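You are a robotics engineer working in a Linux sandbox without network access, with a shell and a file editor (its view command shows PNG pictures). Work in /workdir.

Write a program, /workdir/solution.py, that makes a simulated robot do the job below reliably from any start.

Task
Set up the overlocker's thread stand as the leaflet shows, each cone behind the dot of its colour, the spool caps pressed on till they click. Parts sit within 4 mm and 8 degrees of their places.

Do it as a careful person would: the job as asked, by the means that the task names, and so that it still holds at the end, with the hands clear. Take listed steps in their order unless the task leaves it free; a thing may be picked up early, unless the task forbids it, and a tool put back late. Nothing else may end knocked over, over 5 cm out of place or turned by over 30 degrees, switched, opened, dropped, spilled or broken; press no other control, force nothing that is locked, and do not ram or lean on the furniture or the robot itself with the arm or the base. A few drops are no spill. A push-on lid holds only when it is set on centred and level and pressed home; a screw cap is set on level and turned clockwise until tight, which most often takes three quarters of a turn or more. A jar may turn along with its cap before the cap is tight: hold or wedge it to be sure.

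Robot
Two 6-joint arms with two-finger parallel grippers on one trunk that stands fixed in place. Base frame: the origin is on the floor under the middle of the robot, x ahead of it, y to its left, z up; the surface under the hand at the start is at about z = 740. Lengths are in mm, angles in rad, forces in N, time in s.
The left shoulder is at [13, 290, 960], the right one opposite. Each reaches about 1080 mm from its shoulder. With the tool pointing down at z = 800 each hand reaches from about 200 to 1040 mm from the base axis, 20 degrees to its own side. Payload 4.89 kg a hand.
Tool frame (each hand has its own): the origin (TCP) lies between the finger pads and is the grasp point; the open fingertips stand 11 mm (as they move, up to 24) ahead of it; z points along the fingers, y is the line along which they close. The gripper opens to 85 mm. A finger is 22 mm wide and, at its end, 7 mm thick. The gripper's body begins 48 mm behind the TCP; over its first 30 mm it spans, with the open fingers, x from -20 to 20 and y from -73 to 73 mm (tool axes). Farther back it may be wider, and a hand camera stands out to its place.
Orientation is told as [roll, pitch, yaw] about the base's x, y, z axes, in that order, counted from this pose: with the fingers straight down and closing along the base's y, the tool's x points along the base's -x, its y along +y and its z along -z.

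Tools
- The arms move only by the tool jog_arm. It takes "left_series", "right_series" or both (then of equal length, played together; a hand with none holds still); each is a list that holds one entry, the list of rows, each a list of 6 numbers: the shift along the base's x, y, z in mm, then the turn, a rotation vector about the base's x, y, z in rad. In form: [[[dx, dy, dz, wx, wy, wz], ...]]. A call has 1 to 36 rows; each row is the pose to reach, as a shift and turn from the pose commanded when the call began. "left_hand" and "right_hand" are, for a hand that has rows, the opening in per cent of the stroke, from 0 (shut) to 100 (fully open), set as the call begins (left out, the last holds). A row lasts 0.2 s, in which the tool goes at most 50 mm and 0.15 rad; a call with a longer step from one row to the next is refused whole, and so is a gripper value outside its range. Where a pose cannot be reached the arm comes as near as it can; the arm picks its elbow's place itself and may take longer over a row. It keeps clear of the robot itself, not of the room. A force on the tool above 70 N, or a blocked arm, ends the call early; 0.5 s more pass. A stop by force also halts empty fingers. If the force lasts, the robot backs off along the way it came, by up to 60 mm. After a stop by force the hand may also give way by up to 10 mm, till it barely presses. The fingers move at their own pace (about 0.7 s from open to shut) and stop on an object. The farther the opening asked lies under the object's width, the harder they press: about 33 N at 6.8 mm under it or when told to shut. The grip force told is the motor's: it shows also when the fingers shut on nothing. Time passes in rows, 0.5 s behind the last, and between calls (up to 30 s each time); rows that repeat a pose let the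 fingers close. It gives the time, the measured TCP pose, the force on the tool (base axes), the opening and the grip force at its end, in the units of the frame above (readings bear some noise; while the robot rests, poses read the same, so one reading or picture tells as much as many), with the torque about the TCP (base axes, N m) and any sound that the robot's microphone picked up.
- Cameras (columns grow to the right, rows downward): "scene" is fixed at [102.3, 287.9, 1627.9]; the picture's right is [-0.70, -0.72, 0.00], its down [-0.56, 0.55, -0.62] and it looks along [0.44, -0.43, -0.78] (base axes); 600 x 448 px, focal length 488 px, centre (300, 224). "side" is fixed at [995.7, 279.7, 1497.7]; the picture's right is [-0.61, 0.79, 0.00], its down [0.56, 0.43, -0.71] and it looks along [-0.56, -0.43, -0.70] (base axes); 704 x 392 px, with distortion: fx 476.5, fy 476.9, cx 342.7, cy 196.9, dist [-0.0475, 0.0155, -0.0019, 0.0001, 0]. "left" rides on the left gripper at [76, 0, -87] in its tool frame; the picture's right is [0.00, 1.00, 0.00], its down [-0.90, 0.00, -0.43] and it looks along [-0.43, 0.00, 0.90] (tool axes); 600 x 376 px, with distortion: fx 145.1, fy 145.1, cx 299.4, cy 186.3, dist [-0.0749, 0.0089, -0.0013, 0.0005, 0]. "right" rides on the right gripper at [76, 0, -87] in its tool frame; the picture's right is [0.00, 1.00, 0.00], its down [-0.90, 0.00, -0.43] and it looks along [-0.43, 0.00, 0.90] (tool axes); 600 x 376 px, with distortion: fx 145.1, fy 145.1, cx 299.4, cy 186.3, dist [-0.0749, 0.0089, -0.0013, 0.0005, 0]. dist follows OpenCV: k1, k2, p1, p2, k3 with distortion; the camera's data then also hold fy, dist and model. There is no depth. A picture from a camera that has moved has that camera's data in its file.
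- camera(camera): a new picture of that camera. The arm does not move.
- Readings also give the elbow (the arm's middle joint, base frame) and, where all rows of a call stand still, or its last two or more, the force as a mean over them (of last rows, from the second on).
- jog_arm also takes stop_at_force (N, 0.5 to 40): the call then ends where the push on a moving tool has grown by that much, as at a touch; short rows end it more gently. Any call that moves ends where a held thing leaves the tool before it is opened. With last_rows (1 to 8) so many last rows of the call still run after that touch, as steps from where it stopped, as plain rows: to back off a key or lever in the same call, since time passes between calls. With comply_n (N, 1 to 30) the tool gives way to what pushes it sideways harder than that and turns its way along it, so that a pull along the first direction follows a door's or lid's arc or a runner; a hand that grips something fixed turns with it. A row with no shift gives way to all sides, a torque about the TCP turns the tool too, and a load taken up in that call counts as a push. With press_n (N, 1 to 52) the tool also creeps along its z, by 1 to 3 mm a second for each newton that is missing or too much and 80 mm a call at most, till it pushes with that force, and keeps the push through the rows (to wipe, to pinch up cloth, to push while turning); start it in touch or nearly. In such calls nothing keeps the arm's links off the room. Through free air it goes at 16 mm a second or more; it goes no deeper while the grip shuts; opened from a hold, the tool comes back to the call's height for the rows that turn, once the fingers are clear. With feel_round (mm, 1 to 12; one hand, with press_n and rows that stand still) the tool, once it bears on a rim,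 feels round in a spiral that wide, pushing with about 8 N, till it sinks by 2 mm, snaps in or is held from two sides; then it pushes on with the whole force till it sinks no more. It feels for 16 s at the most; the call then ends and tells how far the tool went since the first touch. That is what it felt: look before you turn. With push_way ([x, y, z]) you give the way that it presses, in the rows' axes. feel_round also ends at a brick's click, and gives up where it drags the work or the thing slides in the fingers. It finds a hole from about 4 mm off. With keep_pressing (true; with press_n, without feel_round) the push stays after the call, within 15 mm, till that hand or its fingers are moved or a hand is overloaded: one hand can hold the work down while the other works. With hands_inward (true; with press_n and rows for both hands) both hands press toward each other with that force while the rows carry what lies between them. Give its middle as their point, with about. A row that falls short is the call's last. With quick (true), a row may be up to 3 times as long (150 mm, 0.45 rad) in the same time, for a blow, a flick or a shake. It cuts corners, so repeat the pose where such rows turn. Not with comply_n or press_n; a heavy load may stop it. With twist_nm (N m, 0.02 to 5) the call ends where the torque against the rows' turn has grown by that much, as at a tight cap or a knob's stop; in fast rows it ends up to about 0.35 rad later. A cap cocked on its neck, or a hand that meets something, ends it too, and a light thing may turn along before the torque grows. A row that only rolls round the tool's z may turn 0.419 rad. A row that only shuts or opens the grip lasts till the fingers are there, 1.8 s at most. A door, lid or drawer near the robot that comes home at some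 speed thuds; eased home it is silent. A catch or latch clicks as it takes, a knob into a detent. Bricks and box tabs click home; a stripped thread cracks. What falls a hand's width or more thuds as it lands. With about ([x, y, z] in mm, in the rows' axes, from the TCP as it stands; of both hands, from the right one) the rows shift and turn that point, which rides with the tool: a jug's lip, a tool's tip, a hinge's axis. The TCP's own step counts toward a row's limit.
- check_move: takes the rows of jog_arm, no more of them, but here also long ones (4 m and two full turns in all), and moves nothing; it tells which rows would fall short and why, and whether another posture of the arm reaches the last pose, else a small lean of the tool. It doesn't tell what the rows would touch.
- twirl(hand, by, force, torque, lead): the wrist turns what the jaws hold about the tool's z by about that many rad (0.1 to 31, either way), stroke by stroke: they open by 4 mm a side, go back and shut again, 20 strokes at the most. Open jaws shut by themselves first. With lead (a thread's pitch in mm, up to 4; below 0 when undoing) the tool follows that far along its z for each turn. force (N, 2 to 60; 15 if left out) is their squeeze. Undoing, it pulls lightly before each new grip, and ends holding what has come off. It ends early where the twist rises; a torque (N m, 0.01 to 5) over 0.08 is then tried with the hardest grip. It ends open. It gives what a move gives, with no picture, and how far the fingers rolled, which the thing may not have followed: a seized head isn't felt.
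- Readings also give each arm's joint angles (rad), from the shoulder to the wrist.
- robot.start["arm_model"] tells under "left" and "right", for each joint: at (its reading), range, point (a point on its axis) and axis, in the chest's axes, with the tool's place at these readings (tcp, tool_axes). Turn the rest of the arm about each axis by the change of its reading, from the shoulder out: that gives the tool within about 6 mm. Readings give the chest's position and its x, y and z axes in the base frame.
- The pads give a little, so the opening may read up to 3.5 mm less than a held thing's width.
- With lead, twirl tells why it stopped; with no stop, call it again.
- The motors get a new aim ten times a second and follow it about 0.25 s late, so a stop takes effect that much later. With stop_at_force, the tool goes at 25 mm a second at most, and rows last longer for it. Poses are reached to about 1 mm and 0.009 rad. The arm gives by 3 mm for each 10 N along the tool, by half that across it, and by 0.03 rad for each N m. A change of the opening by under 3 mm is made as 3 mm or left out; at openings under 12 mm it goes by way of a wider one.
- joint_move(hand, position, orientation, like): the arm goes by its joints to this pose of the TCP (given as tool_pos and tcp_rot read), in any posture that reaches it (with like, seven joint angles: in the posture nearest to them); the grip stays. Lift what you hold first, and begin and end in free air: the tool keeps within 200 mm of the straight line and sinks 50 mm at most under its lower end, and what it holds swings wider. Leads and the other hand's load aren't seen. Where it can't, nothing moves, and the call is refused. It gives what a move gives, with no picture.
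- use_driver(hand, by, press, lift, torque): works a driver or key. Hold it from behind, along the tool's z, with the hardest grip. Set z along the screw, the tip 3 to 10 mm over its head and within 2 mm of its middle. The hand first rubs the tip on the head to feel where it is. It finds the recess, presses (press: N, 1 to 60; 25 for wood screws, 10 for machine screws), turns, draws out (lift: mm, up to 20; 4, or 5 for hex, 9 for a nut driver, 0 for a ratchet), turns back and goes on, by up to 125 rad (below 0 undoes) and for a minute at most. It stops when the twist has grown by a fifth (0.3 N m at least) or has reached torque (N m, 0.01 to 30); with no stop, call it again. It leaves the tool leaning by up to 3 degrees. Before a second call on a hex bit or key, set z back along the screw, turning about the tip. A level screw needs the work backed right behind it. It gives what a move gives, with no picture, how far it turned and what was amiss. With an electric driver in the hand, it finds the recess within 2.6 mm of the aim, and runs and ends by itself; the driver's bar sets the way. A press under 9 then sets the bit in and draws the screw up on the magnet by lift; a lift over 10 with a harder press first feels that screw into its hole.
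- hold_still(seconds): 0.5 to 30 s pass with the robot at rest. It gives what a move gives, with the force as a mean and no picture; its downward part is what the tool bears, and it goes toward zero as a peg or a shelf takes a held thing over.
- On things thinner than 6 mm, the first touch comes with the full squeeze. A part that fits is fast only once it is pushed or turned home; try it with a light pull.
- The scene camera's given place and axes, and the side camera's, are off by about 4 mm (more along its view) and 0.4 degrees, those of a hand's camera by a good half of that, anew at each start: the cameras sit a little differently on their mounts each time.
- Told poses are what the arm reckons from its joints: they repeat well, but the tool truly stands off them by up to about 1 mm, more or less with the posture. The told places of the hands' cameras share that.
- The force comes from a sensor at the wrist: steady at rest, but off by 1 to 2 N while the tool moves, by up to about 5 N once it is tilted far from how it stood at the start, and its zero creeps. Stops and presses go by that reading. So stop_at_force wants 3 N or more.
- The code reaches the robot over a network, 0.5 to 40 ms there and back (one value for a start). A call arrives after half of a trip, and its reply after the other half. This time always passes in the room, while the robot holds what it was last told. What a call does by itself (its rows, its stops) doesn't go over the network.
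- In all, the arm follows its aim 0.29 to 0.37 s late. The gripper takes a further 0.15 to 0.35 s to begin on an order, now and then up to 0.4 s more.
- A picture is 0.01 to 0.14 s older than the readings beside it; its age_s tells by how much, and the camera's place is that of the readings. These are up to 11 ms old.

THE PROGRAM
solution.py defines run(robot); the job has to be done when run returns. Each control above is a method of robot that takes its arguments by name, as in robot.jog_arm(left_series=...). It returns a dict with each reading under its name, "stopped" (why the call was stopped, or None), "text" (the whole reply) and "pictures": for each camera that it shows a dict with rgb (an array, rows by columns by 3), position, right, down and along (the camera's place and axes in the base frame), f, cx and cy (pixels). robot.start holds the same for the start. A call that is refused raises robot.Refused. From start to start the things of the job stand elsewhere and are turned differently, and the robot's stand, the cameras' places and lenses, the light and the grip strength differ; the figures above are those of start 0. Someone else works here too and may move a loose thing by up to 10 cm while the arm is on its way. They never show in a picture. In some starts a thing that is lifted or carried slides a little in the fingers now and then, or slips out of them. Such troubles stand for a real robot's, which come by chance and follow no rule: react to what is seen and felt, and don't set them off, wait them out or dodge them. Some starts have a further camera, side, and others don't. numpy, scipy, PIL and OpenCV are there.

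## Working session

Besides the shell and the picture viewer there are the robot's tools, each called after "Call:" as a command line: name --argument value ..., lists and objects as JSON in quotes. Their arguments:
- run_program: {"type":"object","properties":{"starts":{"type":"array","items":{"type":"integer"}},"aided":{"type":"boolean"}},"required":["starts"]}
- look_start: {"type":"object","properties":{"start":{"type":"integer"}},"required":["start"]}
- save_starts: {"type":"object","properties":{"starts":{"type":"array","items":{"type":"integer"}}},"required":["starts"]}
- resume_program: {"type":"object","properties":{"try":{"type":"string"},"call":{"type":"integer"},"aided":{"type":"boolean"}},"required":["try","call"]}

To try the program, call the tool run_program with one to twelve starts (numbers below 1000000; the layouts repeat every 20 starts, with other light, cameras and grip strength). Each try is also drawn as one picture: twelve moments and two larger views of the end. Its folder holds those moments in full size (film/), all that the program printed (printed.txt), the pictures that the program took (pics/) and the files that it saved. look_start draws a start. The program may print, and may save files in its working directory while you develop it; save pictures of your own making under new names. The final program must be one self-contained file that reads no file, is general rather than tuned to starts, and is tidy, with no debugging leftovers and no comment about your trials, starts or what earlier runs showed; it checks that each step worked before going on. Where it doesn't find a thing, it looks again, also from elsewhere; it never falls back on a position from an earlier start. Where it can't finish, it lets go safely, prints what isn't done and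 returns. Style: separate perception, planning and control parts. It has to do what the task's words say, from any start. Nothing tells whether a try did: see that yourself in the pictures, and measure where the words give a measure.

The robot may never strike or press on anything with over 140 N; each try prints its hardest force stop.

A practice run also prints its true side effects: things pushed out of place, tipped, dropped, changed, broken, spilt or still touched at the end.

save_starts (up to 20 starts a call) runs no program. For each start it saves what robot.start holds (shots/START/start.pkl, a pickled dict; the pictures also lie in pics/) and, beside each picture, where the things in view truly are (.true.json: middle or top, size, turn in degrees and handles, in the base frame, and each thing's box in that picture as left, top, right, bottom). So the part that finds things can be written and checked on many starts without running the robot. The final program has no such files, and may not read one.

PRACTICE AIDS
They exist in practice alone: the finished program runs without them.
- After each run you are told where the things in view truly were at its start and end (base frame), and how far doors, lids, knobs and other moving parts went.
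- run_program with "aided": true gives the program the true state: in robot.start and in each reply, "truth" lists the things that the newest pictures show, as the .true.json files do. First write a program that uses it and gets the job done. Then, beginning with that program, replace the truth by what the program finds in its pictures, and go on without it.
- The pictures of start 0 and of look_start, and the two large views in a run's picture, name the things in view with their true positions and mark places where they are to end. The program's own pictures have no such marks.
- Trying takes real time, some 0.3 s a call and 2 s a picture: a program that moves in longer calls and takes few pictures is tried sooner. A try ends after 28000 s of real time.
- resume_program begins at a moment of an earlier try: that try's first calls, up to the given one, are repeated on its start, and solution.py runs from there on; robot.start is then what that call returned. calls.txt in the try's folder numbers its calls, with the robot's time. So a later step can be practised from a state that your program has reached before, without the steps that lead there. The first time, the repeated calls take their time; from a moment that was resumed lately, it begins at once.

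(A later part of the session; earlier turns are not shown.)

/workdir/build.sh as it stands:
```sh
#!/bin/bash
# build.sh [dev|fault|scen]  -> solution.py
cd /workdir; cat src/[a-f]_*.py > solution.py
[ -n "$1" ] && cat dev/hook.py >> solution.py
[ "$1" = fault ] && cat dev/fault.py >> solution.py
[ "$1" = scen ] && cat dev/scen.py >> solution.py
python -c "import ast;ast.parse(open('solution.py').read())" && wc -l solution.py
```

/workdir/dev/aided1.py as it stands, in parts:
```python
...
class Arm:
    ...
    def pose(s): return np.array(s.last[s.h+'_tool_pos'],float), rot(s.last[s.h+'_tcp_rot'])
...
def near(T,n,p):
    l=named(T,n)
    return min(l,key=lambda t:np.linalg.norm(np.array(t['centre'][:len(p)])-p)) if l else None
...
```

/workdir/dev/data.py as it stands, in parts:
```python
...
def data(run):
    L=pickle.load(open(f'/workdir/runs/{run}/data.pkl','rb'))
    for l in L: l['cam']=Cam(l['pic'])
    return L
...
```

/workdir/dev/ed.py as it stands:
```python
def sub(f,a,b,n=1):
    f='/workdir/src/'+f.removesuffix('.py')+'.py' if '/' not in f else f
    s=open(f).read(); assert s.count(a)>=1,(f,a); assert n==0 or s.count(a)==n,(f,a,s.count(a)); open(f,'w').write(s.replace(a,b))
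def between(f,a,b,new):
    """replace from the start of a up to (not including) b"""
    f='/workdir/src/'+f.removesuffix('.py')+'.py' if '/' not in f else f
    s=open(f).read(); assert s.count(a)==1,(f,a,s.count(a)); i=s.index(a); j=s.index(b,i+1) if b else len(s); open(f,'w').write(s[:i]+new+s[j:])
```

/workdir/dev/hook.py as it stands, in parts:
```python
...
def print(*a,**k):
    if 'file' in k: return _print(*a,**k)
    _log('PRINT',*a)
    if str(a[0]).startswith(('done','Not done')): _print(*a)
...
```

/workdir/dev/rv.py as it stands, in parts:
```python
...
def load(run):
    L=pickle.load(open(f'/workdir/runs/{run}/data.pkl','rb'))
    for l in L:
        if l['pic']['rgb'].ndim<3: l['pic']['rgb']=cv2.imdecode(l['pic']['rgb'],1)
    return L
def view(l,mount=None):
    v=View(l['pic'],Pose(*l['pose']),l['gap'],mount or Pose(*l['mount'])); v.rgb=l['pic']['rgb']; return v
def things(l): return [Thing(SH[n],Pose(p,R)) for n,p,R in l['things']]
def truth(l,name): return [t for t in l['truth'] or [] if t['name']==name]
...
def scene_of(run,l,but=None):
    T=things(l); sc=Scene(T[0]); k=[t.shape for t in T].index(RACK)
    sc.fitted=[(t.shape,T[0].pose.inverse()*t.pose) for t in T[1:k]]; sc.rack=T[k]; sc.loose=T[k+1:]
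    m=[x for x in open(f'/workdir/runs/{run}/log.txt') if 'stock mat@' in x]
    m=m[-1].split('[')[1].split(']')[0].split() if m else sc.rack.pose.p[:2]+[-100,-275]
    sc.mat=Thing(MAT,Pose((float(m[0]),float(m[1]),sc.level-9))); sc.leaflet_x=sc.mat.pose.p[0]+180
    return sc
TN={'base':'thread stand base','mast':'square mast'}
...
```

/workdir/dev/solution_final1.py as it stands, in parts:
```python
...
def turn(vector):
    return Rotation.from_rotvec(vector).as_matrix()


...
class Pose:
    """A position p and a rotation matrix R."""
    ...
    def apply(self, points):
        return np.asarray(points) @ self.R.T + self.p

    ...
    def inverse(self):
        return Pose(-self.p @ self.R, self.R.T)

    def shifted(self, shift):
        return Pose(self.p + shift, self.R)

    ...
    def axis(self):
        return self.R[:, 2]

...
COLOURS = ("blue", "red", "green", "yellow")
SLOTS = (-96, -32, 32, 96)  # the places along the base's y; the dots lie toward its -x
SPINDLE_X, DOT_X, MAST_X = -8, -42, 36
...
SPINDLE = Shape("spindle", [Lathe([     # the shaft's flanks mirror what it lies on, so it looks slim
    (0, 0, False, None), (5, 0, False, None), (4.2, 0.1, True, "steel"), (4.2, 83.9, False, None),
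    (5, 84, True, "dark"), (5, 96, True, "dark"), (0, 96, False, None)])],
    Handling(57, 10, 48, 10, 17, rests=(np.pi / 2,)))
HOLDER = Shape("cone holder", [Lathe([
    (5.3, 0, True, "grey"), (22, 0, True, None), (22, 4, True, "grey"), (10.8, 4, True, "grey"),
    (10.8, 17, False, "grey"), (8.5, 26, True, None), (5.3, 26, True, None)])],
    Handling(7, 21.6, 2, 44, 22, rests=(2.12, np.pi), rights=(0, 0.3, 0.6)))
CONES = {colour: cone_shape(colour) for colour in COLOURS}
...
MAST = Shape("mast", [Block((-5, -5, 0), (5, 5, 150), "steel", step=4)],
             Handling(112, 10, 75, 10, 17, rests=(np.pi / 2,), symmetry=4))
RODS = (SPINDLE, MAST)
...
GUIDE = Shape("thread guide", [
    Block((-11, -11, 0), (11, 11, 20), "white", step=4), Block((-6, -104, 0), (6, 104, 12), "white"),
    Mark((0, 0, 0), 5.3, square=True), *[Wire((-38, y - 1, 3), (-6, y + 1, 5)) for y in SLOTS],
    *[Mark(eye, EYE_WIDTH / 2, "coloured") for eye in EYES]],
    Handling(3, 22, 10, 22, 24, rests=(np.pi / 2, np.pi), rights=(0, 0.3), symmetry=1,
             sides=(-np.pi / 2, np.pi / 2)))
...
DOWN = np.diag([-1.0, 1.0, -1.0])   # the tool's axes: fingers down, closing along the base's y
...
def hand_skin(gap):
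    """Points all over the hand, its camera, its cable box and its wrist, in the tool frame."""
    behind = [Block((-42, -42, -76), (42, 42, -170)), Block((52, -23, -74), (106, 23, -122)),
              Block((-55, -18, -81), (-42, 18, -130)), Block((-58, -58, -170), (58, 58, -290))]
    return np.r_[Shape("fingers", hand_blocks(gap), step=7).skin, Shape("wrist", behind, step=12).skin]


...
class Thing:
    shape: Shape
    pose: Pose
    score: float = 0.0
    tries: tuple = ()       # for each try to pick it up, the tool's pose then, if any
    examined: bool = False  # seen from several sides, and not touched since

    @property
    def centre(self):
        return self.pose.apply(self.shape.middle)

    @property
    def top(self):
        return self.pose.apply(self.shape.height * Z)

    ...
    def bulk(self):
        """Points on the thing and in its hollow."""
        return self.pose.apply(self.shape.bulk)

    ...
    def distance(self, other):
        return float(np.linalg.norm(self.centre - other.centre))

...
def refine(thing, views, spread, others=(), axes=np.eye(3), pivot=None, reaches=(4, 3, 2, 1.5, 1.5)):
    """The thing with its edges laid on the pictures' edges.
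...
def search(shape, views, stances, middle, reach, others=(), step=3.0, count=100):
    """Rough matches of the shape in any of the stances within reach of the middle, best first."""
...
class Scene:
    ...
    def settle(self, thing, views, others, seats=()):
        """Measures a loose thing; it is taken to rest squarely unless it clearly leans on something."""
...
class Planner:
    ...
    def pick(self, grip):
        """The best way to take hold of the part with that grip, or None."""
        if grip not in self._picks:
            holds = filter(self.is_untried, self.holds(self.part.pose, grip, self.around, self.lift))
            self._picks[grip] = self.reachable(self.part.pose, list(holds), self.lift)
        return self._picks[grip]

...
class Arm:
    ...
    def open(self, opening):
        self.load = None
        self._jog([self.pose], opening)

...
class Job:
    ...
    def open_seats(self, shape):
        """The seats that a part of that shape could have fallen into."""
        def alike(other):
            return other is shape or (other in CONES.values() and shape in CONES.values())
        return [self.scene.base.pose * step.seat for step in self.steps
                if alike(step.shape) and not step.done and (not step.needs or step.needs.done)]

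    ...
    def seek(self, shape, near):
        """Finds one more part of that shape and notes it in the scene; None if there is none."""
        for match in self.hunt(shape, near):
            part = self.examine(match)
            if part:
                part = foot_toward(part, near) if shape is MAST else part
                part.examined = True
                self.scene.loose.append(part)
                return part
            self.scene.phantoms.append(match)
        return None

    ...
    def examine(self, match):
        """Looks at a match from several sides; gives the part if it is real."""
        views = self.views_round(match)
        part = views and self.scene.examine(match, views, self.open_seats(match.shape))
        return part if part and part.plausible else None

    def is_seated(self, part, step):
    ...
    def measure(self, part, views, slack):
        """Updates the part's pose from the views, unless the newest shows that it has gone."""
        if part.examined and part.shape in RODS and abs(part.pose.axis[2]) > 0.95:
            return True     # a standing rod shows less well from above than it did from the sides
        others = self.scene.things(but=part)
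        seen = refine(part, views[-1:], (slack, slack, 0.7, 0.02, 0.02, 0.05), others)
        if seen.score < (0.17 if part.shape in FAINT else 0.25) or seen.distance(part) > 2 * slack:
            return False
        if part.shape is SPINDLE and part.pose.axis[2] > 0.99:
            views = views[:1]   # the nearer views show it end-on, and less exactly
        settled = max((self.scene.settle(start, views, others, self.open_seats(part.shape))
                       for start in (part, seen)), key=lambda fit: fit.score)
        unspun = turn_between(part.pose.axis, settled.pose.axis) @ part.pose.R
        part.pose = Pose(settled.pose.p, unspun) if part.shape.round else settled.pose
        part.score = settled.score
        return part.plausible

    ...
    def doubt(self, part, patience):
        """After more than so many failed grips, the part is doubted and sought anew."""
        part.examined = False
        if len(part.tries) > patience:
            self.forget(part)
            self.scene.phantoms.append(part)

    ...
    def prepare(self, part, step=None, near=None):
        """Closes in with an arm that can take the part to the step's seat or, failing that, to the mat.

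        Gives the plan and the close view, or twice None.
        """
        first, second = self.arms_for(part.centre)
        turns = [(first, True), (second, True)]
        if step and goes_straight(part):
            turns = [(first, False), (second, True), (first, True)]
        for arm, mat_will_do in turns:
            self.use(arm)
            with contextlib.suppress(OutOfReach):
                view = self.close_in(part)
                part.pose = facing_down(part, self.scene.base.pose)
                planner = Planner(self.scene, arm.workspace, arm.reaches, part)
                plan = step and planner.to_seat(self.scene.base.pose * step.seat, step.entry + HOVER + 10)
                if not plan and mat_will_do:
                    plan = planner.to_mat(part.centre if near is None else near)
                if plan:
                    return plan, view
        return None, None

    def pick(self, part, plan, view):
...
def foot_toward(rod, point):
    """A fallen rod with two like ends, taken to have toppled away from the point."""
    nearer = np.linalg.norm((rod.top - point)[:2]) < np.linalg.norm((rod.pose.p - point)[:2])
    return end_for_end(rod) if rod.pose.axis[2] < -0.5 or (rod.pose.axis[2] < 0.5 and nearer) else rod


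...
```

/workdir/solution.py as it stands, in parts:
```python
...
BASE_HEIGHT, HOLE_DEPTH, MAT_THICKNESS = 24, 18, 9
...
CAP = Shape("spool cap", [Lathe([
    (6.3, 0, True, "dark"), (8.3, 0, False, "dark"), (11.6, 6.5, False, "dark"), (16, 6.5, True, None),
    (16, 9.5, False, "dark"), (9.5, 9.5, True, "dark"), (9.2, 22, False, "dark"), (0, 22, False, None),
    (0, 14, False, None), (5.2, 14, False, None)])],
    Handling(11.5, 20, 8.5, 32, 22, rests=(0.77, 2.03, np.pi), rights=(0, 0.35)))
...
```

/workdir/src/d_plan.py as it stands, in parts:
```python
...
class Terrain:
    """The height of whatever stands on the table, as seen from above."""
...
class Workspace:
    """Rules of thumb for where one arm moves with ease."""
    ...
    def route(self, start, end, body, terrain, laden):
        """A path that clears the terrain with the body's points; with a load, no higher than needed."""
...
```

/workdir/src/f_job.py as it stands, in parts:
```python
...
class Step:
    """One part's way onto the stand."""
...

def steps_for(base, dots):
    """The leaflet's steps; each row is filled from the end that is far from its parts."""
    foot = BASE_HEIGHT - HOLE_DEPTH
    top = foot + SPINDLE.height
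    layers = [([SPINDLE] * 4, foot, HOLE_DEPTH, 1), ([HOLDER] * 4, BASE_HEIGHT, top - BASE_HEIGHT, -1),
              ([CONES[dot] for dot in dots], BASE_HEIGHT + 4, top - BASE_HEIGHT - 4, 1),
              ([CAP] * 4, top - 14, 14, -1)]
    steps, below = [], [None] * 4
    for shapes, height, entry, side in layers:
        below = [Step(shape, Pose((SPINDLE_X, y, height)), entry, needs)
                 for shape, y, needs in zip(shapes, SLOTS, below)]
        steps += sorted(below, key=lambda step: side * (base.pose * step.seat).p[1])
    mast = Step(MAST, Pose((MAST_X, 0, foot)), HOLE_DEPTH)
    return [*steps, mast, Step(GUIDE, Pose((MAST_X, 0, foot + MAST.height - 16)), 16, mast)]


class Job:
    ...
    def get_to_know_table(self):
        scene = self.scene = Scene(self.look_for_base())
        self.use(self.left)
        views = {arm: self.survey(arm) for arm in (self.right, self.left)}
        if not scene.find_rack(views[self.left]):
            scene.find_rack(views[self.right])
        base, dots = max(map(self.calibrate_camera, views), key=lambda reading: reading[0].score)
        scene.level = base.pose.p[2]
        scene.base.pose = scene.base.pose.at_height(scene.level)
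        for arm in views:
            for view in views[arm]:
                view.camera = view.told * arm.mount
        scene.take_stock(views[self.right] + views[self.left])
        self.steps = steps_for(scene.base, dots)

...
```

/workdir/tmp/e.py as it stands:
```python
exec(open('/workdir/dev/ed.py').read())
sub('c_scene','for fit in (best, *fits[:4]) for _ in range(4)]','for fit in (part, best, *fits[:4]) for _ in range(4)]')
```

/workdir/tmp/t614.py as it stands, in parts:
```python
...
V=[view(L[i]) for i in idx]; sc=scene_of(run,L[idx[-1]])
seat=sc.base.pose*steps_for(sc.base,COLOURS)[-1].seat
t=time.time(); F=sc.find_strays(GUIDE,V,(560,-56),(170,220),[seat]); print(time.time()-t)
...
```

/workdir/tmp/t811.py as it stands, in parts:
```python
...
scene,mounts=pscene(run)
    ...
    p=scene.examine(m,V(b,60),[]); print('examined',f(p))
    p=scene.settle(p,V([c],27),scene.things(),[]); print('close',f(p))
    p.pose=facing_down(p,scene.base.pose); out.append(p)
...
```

```bash
cd /workdir
cp -r src dev/src_final1; cat dev/rv.py; sed -n 1,200p dev/hook.py | cut -c1-200
```

```text
"""helpers to replay dev-hook data: L=load(run); v=view(L[i]); T=things(L[i])"""
import pickle,glob,os,time,sys
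for f in sorted(glob.glob('/workdir/src/[a-f]_*.py')): exec(compile(open(f).read(),f,'exec'))
np.set_printoptions(precision=1,suppress=True,linewidth=220)
SH={s.name:s for s in [BASE,RACK,SPINDLE,HOLDER,CAP,MAST,GUIDE,*CONES.values()]}
def load(run):
    L=pickle.load(open(f'/workdir/runs/{run}/data.pkl','rb'))
    for l in L:
        if l['pic']['rgb'].ndim<3: l['pic']['rgb']=cv2.imdecode(l['pic']['rgb'],1)
    return L
def view(l,mount=None):
    v=View(l['pic'],Pose(*l['pose']),l['gap'],mount or Pose(*l['mount'])); v.rgb=l['pic']['rgb']; return v
def things(l): return [Thing(SH[n],Pose(p,R)) for n,p,R in l['things']]
def truth(l,name): return [t for t in l['truth'] or [] if t['name']==name]
def draw(v,things,crop=(0,0,600,376),z=1,label=''):
    x0,y0,x1,y1=crop
    im=cv2.resize((255*(v.rgb[y0:y1,x0:x1,::-1]/255)**.7).astype(np.uint8),None,fx=z,fy=z,interpolation=cv2.INTER_CUBIC)
    f=lambda uv: ((uv-[x0,y0]+.5)*z-.5)
    for t in things:
        P,N=v.outline(t,[o for o in things if o is not t])
        for q in f(v.project(P)):
            if np.abs(q).max()<5000: cv2.circle(im,(int(round(q[0])),int(round(q[1]))),1 if z>1.5 else 0,(0,255,0),-1)
    cv2.putText(im,str(label),(3,14),0,0.5,(255,0,255),1)
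    return im
def sheet(ims,cols,out='a.png'):
    ims=list(ims)
    while len(ims)%cols: ims.append(ims[0]*0)
    cv2.imwrite('/workdir/pics/'+out,np.vstack([np.hstack(ims[k:k+cols]) for k in range(0,len(ims),cols)]))
def show(run,idx,crop=(150,40,450,280),z=2,cols=3,over=True):
    L=load(run) if isinstance(run,str) else run
    sheet([draw(view(L[i]),things(L[i]) if over else [],crop,z,i) for i in idx],cols)
def fmt(x):
    if x is None: return 'None'
    return '%s@%s ax%s s%.2f'%(x.shape.name,x.centre,np.round(x.pose.axis*100).astype(int),x.score)
def ortho(v,x0,x1,y0,y1,z,res=1.0):
    xs=np.arange(x0,x1,res); ys=np.arange(y0,y1,res)
    P=np.stack(np.meshgrid(xs,ys,[z],indexing='ij'),-1)[:,:,0]
    im=sample(np.ascontiguousarray(v.rgb[:,:,::-1]),v.project(P)); im=(255*(im/255.)**.7).astype(np.uint8)
    for x in range(int(np.ceil(x0/100))*100,int(x1),100): im[int((x-x0)/res),::5]=(255,0,255); cv2.putText(im,str(x),(0,int((x-x0)/res)),0,.35,(0,0,255))
    for y in range(int(np.ceil(y0/100))*100,int(y1),100): im[::5,int((y-y0)/res)]=(255,0,255); cv2.putText(im,str(y),(int((y-y0)/res),10),0,.35,(0,0,255))
    return im
def pics(run,t0,t1): return [int(l.split()[2]) for l in open(f'/workdir/runs/{run}/log.txt') if ' pic ' in l and t0<=float(l.split()[0])<=t1]
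def scene_of(run,l,but=None):
    T=things(l); sc=Scene(T[0]); k=[t.shape for t in T].index(RACK)
    sc.fitted=[(t.shape,T[0].pose.inverse()*t.pose) for t in T[1:k]]; sc.rack=T[k]; sc.loose=T[k+1:]
    m=[x for x in open(f'/workdir/runs/{run}/log.txt') if 'stock mat@' in x]
    m=m[-1].split('[')[1].split(']')[0].split() if m else sc.rack.pose.p[:2]+[-100,-275]
    sc.mat=Thing(MAT,Pose((float(m[0]),float(m[1]),sc.level-9))); sc.leaflet_x=sc.mat.pose.p[0]+180
    return sc
TN={'base':'thread stand base','mast':'square mast'}
def err(x,l):
    n=x.shape.name; n=TN.get(n,'overlocker cone' if n.endswith(' cone') else n)
    T=[t for ll in l for t in truth(ll,n)]
    if not T: return ''
    c=x.pose.apply([-19,0,10]) if x.shape is GUIDE else x.centre
    t=min(T,key=lambda t:np.linalg.norm(c-t['centre'])); return ' err%s t%s'%(c-t['centre'],t['tilt'])


# ---- dev hook ----
import pickle, time, traceback, collections
_OUT=open('log.txt','w'); _PICS=[]; _S=dict(job=None,truth=[],clock=0,taps=0); _ERR=[]
def _log(*a): print('%.1f'%_S['clock'],*a,file=_OUT,flush=True)
np.set_printoptions(precision=1,suppress=True,linewidth=220)
def _fmt(x):
    if isinstance(x,Thing): return '%s@%s ax%s s%.2f'%(x.shape.name,x.centre,np.round(x.pose.axis*100).astype(int),x.score)+_vs(x)
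    if isinstance(x,Pose): return 'P%s z%s y%s'%(x.p,np.round(x.axis*100).astype(int),np.round(x.R[:,1]*100).astype(int))
    if isinstance(x,Plan): return 'Plan lean %.2f above %s w %.0f give %.1f spot %s'%(x.grip.lean,x.grip.from_above,x.grip.width,x.grip.give,x.spot and _fmt(x.spot))
    if isinstance(x,(list,tuple)): return '['+', '.join(map(_fmt,x))+']'
    if isinstance(x,(View,Planner,Terrain)): return type(x).__name__
    if isinstance(x,(Shape,Arm)): return x.name
    if isinstance(x,float): return '%.2f'%x
    return str(x)
def _vs(x):
    n=x.shape.name; n={'base':'thread stand base','mast':'square mast'}.get(n,'overlocker cone' if n.endswith(' cone') else n)
    c=x.pose.apply([-19,0,10]) if x.shape is GUIDE else x.centre
    T=[t for t in _S['truth'] if t['name']==n]
    if not T: return ''
    t=min(T,key=lambda t:np.linalg.norm(c-t['centre'])); return ' (err %s tilt %s)'%(c-t['centre'],t['tilt'])
def _trace(cls,name,args=True):
    f=getattr(cls,name) if cls else globals()[name]
    def g(*a,**k):
        t0=time.process_time()
        try: r=f(*a,**k)
        except Mishap as e: _log('  !',name,e); raise
        except Exception: _log('CRASH',traceback.format_exc()); _print('CRASH',traceback.format_exc()[-600:]); raise
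        _log(name,_fmt(a[1:] if cls else a[:2]) if args else '','->',_fmt(r),'cpu%.1f'%(time.process_time()-t0)); return r
    if cls: setattr(cls,name,g)
    else: globals()[name]=g
for n in ('measure','locate','check_seated','slide_home','look_for_base','relocate_base','set_down','pick','attempt'): _trace(Job,n)
_trace(Planner,'to_seat',False); _trace(Planner,'to_mat',False); _trace(Job,'make_room'); _trace(Job,'in_the_way'); _trace(Planner,'shove',False); _trace(Scene,'find_strays',False); _trace(Scene,'exam
def _after(cls,name,fn):
    f=getattr(cls,name)
    def g(s,*a,**k):
        r=f(s,*a,**k); fn(s,r,*a); return r
    setattr(cls,name,g)
_after(Scene,'take_stock',lambda s,r,v:[_log('  stock',_fmt(t)) for t in s.things()[1:]+[s.mat]])
_after(Scene,'follow_base',lambda s,r,*a:_log('follow_base',r,_fmt(s.base)))
def _sh(s,r,step,level):
    if not r: _S['taps']+=1; _ERR.append(step.shape.name)
    if s.arm.load: _log('  short %.1f'%(s.arm.held().pose.p[2]-level),_fmt(s.arm.held()))
_after(Job,'slide_home',_sh)
class _Robot:
    def __init__(s,r): s.r=r; s.start=r.start; s.Refused=r.Refused; s.n=0
    def __getattr__(s,name):
        def call(**k):
            if name=='jog_arm': k=_fault(s,k)
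            r=getattr(s.r,name)(**k); s.n+=1
            _S['clock']=r.get('clock',_S['clock']); _S['truth']=r.get('truth',[]) or _S['truth']
            h='left' if 'left_series' in k else 'right'
            extra=[l for l in r['text'].split('\n') if not l.startswith(('clock','left_','right_','chest')) and 'joints allow' not in l]
            if name=='jog_arm': _log('   jog',h[0],len(k[h+'_series'][0]),r[h+'_tool_pos'],r[h+'_tcp_rot'],'F',r[h+'_wrist_force'],'gap',r[h+'_finger_gap'],extra or '')
            elif name=='check_move' and 'every' not in r['text']: _log('   check',r['text'][:230])
            elif name=='camera':
                a=getattr(_S['job'],k['camera']); p=dict(r['pictures'][k['camera']]); p['rgb']=cv2.imencode('.png',np.asarray(p['rgb']))[1]
                _PICS.append(dict(pic=p,h=a.name,pose=(a.pose.p,a.pose.R),gap=a.gap,mount=(a.mount.p,a.mount.R),truth=r.get('truth'),clock=_S['clock'],tag=str(len(_PICS)),
                    things=[(t.shape.name,t.pose.p,t.pose.R) for t in (_S['job'].scene.things() if _S['job'].scene else [])+([a.held()] if a.load else [])]))
                _log('   pic',len(_PICS)-1)
            return r
        return call
def _fault(s,k): return k
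_print=print
def print(*a,**k):
    if 'file' in k: return _print(*a,**k)
    _log('PRINT',*a)
    if str(a[0]).startswith(('done','Not done')): _print(*a)
def run(robot):
    t0=time.process_time(); r=_Robot(robot); _S['job']=job=Job(r)
    try: job.run()
    except Exception: traceback.print_exc(); _log(traceback.format_exc())
    finally:
        pickle.dump(_PICS,open('data.pkl','wb'))
        print('done %d/18 clock %.0f cpu %.0f calls %d pics %d taps %s'%(sum(s.done for s in job.steps),_S['clock'],time.process_time()-t0,r.n,len(_PICS),dict(collections.Counter(_ERR))))
```

```bash
cd /workdir; cat > tmp/exv.py <<'E'
exec(open('/workdir/dev/rv.py').read())
import collections
part_of=int(sys.argv[1]); out=[]
logs=sorted(glob.glob('runs/0[345]*/log.txt'))
for n,f in enumerate(logs):
    if n%2!=part_of: continue
    run=f.split('/')[1]
    if not os.path.exists(f'runs/{run}/data.pkl'): continue
    cases=[]; seen=[]; cur=None
    for l in open(f):
        w=l.split()
        if len(w)>2 and w[1]=='pic': seen.append(int(w[2]))
        elif len(w)>1 and w[1]=='examine':
            m=re.search(r'-> ([a-z][a-z ]+)@\[([^\]]+)\].*s([-\d.]+) \(err \[([^\]]+)\]',l); cur=None
            if m and np.linalg.norm(np.array(m.group(4).split(),float))<10 and len(seen)>=3:
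                cur=dict(name=m.group(1),c=np.array(m.group(2).split(),float),side=seen[-3:],near=[]); cases.append(cur)
        elif len(w)>1 and w[1]=='pick': cur=None
        elif cur and len(w)>1 and w[1]=='measure' and cur['name']+'@' in l and 'True' in l:
            if l.count('View')==len(cur['near'])+1: cur['near'].append(seen[-1])
    cases=[c for c in cases if c['near']]
    if not cases: continue
    L=load(run)
    for c in cases:
        try: sc=scene_of(run,L[c['near'][0]])
        except Exception as e: continue
        P=[t for t in sc.loose if t.shape.name==c['name'] and np.linalg.norm(t.centre-c['c'])<1]
        if not P: continue
        part=P[0]; others=sc.things(but=part)
        if part.shape in RODS and abs(part.pose.axis[2])>0.95: continue
        nm=TN.get(c['name'],'overlocker cone' if c['name'].endswith(' cone') else c['name'])
        T=[t for i in c['side']+c['near'] for t in truth(L[i],nm)]
        def e(x):
            p=x.pose.apply([-19,0,10]) if x.shape is GUIDE else x.centre
            t=min(T,key=lambda t:np.linalg.norm(p-t['centre'])); d=p-t['centre']; a=np.degrees(x.tilt)
            return np.linalg.norm(d[:2]),abs(d[2]),min(abs(a-t['tilt']),abs(180-a-t['tilt']) if x.shape is MAST else 999),x.score,t['tilt']
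        side=[view(L[i]) for i in c['side']]; near=[view(L[i]) for i in c['near']]
        for var in 'AB':
            p=part
            for k in range(1,len(near)+1):
                sl=4 if k==1 else 1.5
                s=refine(p,near[k-1:k],(sl,sl,0.7,0.02,0.02,0.05),others)
                vs=near[:k] if var=='A' else side+near[:k]
                p=max((sc.settle(st,vs,others,[]) for st in (p,s)),key=lambda x:x.score)
                out.append((run,c['near'][0],'cone' if c['name'].endswith(' cone') else c['name'],var,k,*e(p)))
    del L
pickle.dump(out,open(f'tmp/exv{part_of}.pkl','wb'))
E
(python tmp/exv.py 0 & python tmp/exv.py 1; wait) 2>&1 | tail -5
cat > tmp/exv2.py <<'E'
import pickle,numpy as np,collections
R=pickle.load(open('tmp/exv0.pkl','rb'))+pickle.load(open('tmp/exv1.pkl','rb'))
S=collections.defaultdict(list)
for r in R:
    if r[-1]>8 and r[7]<30: S[r[2],r[4],r[3]].append(r[5:9])
    elif r[-1]<=8: S['upright',r[4],r[3]].append(r[5:9])
for k in sorted(S):
    a=np.array(S[k])
    if k[1]!=2: print(k,len(a),'rms',np.sqrt((a[:,:3]**2).mean(0)).round(1),'max',a[:,:3].max(0).round(1),'min score %.2f'%a[:,3].min())
E
python tmp/exv2.py
```

```text
('cone', 1, 'A') 31 rms [1.1 2.  3.8] max [ 1.9  4.4 14. ] min score 0.55
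('cone', 1, 'B') 31 rms [1.  0.8 0.5] max [1.7 1.6 1.3] min score 0.54
('cone', 3, 'A') 30 rms [1.  1.  2.2] max [1.8 2.7 8.4] min score 0.51
('cone', 3, 'B') 30 rms [1.  0.8 0.5] max [1.7 1.7 1.3] min score 0.53
('cone holder', 1, 'A') 12 rms [1.2 0.9 1.9] max [1.9 1.7 6. ] min score 0.44
('cone holder', 1, 'B') 12 rms [1.1 0.6 1.8] max [1.9 1.4 5.7] min score 0.47
('cone holder', 3, 'A') 12 rms [1.  1.  0.7] max [1.5 2.6 1.5] min score 0.47
('cone holder', 3, 'B') 12 rms [0.9 0.7 0.6] max [1.4 1.7 1.4] min score 0.47
('mast', 1, 'A') 5 rms [2.7 0.6 0. ] max [5.3 0.8 0. ] min score 0.59
('mast', 1, 'B') 5 rms [1.5 0.7 0. ] max [2.1 0.9 0. ] min score 0.63
('mast', 3, 'A') 5 rms [2.  0.5 0. ] max [3.2 0.7 0. ] min score 0.48
('mast', 3, 'B') 5 rms [1.6 0.6 0. ] max [2.1 0.9 0. ] min score 0.57
('spindle', 1, 'A') 4 rms [2.8 0.6 0. ] max [4.2 1.2 0. ] min score 0.44
('spindle', 1, 'B') 4 rms [2.7 1.  0. ] max [4.2 1.7 0. ] min score 0.43
('spindle', 3, 'A') 4 rms [2.9 0.7 0. ] max [4.1 1.2 0. ] min score 0.44
('spindle', 3, 'B') 4 rms [2.8 1.1 0. ] max [4.1 1.5 0. ] min score 0.43
('spool cap', 1, 'A') 9 rms [0.8 0.9 1.9] max [1.2 1.4 3.7] min score 0.48
('spool cap', 1, 'B') 9 rms [0.7 0.6 1.9] max [1.  1.1 3.7] min score 0.54
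('spool cap', 3, 'A') 9 rms [0.8 0.7 1.9] max [1.3 1.1 3.7] min score 0.42
('spool cap', 3, 'B') 9 rms [0.7 0.7 1.9] max [1.2 1.1 3.7] min score 0.49
('thread guide', 1, 'A') 34 rms [1.  1.  1.2] max [1.8 3.  4.4] min score 0.38
('thread guide', 1, 'B') 34 rms [0.9 0.7 1.4] max [1.8 1.8 4.1] min score 0.42
('thread guide', 3, 'A') 27 rms [1.  0.7 1.4] max [2.4 1.8 4.9] min score 0.44
('thread guide', 3, 'B') 27 rms [0.9 0.6 1.5] max [2.  1.8 4.5] min score 0.45
('upright', 1, 'A') 256 rms [0.9 0.6 0.2] max [3.6 3.4 2.4] min score 0.00
('upright', 1, 'B') 256 rms [0.8 0.5 0.1] max [1.8 1.5 0.9] min score 0.58
('upright', 3, 'A') 246 rms [0.9 0.6 0.2] max [3.5 1.8 2.6] min score 0.00
('upright', 3, 'B') 246 rms [0.8 0.5 0.1] max [1.9 1.5 0.5] min score 0.57
```

```bash
cd /workdir; python - <<'E'
exec(open('dev/ed.py').read())
sub('b_view','''    examined: bool = False  # seen from several sides, and not touched since
''','''    views: tuple = ()       # pictures of it from several sides, if it has not been touched since
''',1)
sub('f_job','''                part = foot_toward(part, near) if shape is MAST else part
                part.examined = True
                self.scene.loose.append(part)
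''','''                part.pose = foot_toward(part, near).pose if shape is MAST else part.pose
                self.scene.loose.append(part)
''',1)
sub('f_job','''        return part if part and part.plausible else None
''','''        return Thing(part.shape, part.pose, part.score, views=views) if part and part.plausible else None
''',1)
sub('f_job','''        if part.examined and part.shape in RODS''','''        if part.views and part.shape in RODS''',1)
sub('f_job','''        settled = max((self.scene.settle(start, views, others, self.open_seats(part.shape))
''','''        settled = max((self.scene.settle(start, [*part.views, *views], others, self.open_seats(part.shape))
''',1)
sub('f_job','''        part.examined = False
''','''        part.views = ()
''',1)
sub('f_job','''            if plan:
                self.pick(other, plan, view)
''','''            if plan:
                part.views = ()     # it may have leant on that neighbour
                self.pick(other, plan, view)
''',1)
sub('b_view','''    views: tuple = ()       # pictures of it from several sides, if it has not been touched since
''','''    views: tuple = ()       # pictures of it from several sides, while it has not been touched
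''',1)
sub('f_job','''        return Thing(part.shape, part.pose, part.score, views=views) if part and part.plausible else None
''','''        return Thing(part.shape, part.pose, part.score, (), tuple(views)) if part and part.plausible else None
''',1)
E
grep -n "examined" src/*.py dev/resume*.py; ./build.sh
sed -i "s/p=scene.settle(p,V(\[c\],27)/p=scene.settle(p,V(b,60)+V([c],27)/" tmp/t811.py; python tmp/t811.py | tail -12 | cut -c1-120
cat > tmp/order.py <<'E'
exec(open('/workdir/dev/rv.py').read())
import json
res=collections.defaultdict(list)
for n in range(1000,1020):
    st=pickle.load(open(f'shots/{n}/start.pkl','rb'))
    T={}
    for f in sorted(glob.glob(f'shots/{n}/pics/*.true.json')):
        d=json.load(open(f)); d=d if isinstance(d,list) else d.get('things',d)
        if len(d)>len(T): T=d
    if n==1000: print(T[0])
    break
E
python tmp/order.py | cut -c1-400
```

```text
2353 solution.py
examined spindle [ 523.9 -409.3  754.1] ax[-0.82 -0.57  0.  ] s0.50 tilt 1.571
close spindle [ 523.9 -409.2  753.9] ax[-0.82 -0.57  0.  ] s0.53 tilt 1.571
right seat True mat True picks 2 / 2 pinches 40 shove False underside 748.9
left seat False mat False picks 0 / 18 pinches 0 shove False underside 748.9
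examined spindle [ 523.7 -408.9  753.6] ax[-0.81 -0.59  0.  ] s0.52 tilt 1.570
close spindle [ 523.6 -408.9  753.5] ax[-0.81 -0.59  0.  ] s0.54 tilt 1.570
right seat True mat True picks 2 / 2 pinches 36 shove False underside 748.5
left seat False mat False picks 0 / 18 pinches 0 shove False underside 748.5
examined spindle [ 524.  -409.5  754.4] ax[-0.82 -0.57 -0.  ] s0.47 tilt 1.571
close spindle [ 524.  -409.5  754.4] ax[-0.82 -0.57 -0.  ] s0.49 tilt 1.571
right seat True mat True picks 2 / 2 pinches 42 shove False underside 749.3
left seat False mat False picks 0 / 18 pinches 0 shove False underside 749.3
{'name': 'thread stand base', 'centre': [545.0, -140.0, 761.0], 'size': [270.0, 104.0, 24.0], 'yaw': -90.0, 'tilt': 0, 'foot_top_z': [749.0, 773.0], 'box': [145, 126, 267, 174]}
```

```bash
cd /workdir; cat > tmp/order.py <<'E'
exec(open('/workdir/dev/rv.py').read())
res=collections.defaultdict(list)
st=pickle.load(open('shots/1011/start.pkl','rb'))
ws=Workspace(np.add(st['arm_model']['left']['point'][0],st['chest position']),1)
for run in [f'055_start{n}' for n in range(700,710)]+[f'056_start{n}' for n in range(710,720)]:
    L=pickle.load(open(f'runs/{run}/data.pkl','rb'))
    l=next(l for l in L if len(l['things'])>15); sc=scene_of(run,l); del L
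    sc.loose=[t for t in sc.loose if t.shape not in (SPINDLE,HOLDER)]
    sc.fitted=[(s,Pose((SPINDLE_X,y,h))) for s,h in((SPINDLE,6),(HOLDER,24)) for y in SLOTS]
    cones={c:next(t for t in sc.loose if t.shape is CONES[c]) for c in COLOURS}
    seat={c:Pose((SPINDLE_X,y,28)) for c,y in zip(COLOURS,SLOTS)}
    @functools.lru_cache(None)
    def cost(c,done):
        s=copy.copy(sc); s.loose=[t for t in sc.loose if t is not cones[c] and all(t is not cones[d] for d in done)]
        s.fitted=sc.fitted+[(CONES[d],seat[d]) for d in done]
        R=turn(-np.pi/2*Z)@DOWN
        a=Pose(cones[c].pose.p+(57.5+15)*Z,R); load=Thing(CONES[c],a.inverse()*cones[c].pose.shifted(15*Z))
        b=Pose((sc.base.pose*seat[c]).p+(57.5+74+20)*Z,turn(sc.base.pose.yaw*Z)@R)
        path=ws.route(a,b,np.r_[hand_skin(40),load.bulk()],Terrain(s,s.things(),s.level),True)
        P=[a.p]
        for q in path:
            n=int(np.linalg.norm(q.p-P[-1])/30)+1; P+=list(np.linspace(P[-1],q.p,n+1)[1:])
        P=np.array(P); z=P[:,2]-sc.level+749
        tumble=np.interp(z,[830,860,890],[0.02,0.2,0.45]); edge=P[:,0]-(sc.mat.pose.p[0]-160)
        return len(P),tumble.sum(),(tumble*np.exp(-edge/100)).sum()
    def total(o): return np.sum([cost(c,frozenset(o[:i])) for i,c in enumerate(o)],0)
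    near=tuple(sorted(COLOURS,key=lambda c:cones[c].distance(sc.base)))
    own=tuple(sorted(COLOURS,key=lambda c:np.linalg.norm(cones[c].pose.p-(sc.base.pose*seat[c]).p)))
    res['near'].append(total(near)); res['own'].append(total(own))
    for o in itertools.permutations(COLOURS): res[''.join(c[0] for c in o)].append(total(o))
for k in sorted(res,key=lambda k:np.mean(res[k],0)[2]):
    print(k,'%.0f %.1f %.2f'%tuple(np.mean(res[k],0)),end=' | ')
E
python tmp/order.py
```

```text
rybg 104 21.4 4.64 | rgyb 104 22.2 4.65 | ybrg 105 21.0 4.65 | near 104 21.3 4.65 | rygb 104 21.3 4.65 | yrbg 105 21.1 4.68 | own 104 21.0 4.69 | yrgb 104 21.0 4.69 | ygbr 105 22.3 4.88 | ybgr 105 22.4 4.88 | ygrb 104 22.5 4.93 | gybr 106 25.4 5.48 | gryb 104 25.9 5.49 | gyrb 105 25.6 5.53 | rgby 105 27.8 5.95 | grby 105 31.5 6.80 | rbgy 106 29.7 7.05 | rbyg 105 28.8 7.06 | brgy 106 30.1 7.36 | bryg 105 29.2 7.36 | byrg 106 28.9 7.40 | bygr 106 30.4 7.64 | bgry 106 33.8 8.21 | gbry 105 33.5 8.24 | bgyr 106 33.5 8.25 | gbyr 106 33.2 8.28 | 
```

```bash
cd /workdir; python - <<'E'
exec(open('dev/ed.py').read())
s=open('src/f_job.py').read()
a=s.index('def steps_for(base, dots):'); b=s.index('    mast = Step(MAST')
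s=s[:a]+'''def steps_for(scene, dots):
    """The leaflet's steps, each row in an order that seldom lifts one part over another."""
    def from_right(step):
        return (scene.base.pose * step.seat).p[1]

    def from_left(step):
        return -from_right(step)

    def nearest_first(step):
        parts = [part for part in scene.loose if part.shape is step.shape]
        return min(map(scene.base.distance, parts), default=np.inf)

    foot = BASE_HEIGHT - HOLE_DEPTH
    top = foot + SPINDLE.height
    layers = [([SPINDLE] * 4, foot, HOLE_DEPTH, from_right),
              ([HOLDER] * 4, BASE_HEIGHT, top - BASE_HEIGHT, from_left),
              ([CONES[dot] for dot in dots], BASE_HEIGHT + 4, top - BASE_HEIGHT - 4, nearest_first),
              ([CAP] * 4, top - 14, 14, from_left)]
    steps, below = [], [None] * 4
    for shapes, height, entry, order in layers:
        below = [Step(shape, Pose((SPINDLE_X, y, height)), entry, needs)
                 for shape, y, needs in zip(shapes, SLOTS, below)]
        steps += sorted(below, key=order)
'''+s[b:]
s=s.replace('steps_for(scene.base, dots)','steps_for(scene, dots)')
open('src/f_job.py','w').write(s)
E
sed -i 's/steps_for(scene.base,/steps_for(scene,/; s/steps_for(sc.base,/steps_for(sc,/' dev/*.py; grep -n "steps_for" dev/*.py src/*.py | cut -c1-160; awk 'length>110' src/*.py; ./build.sh fault
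```

```text
dev/cover.py:11:    steps=steps_for(sc,COLOURS)
dev/exrun.py:8:    steps=steps_for(sc,COLOURS)
dev/resume.py:13:    job.steps=steps_for(sc,COLOURS)
dev/solution_final1.py:1767:def steps_for(base, dots):
dev/solution_final1.py:1900:        self.steps = steps_for(scene, dots)
src/f_job.py:31:def steps_for(scene, dots):
src/f_job.py:175:        self.steps = steps_for(scene, dots)
2462 solution.py
```

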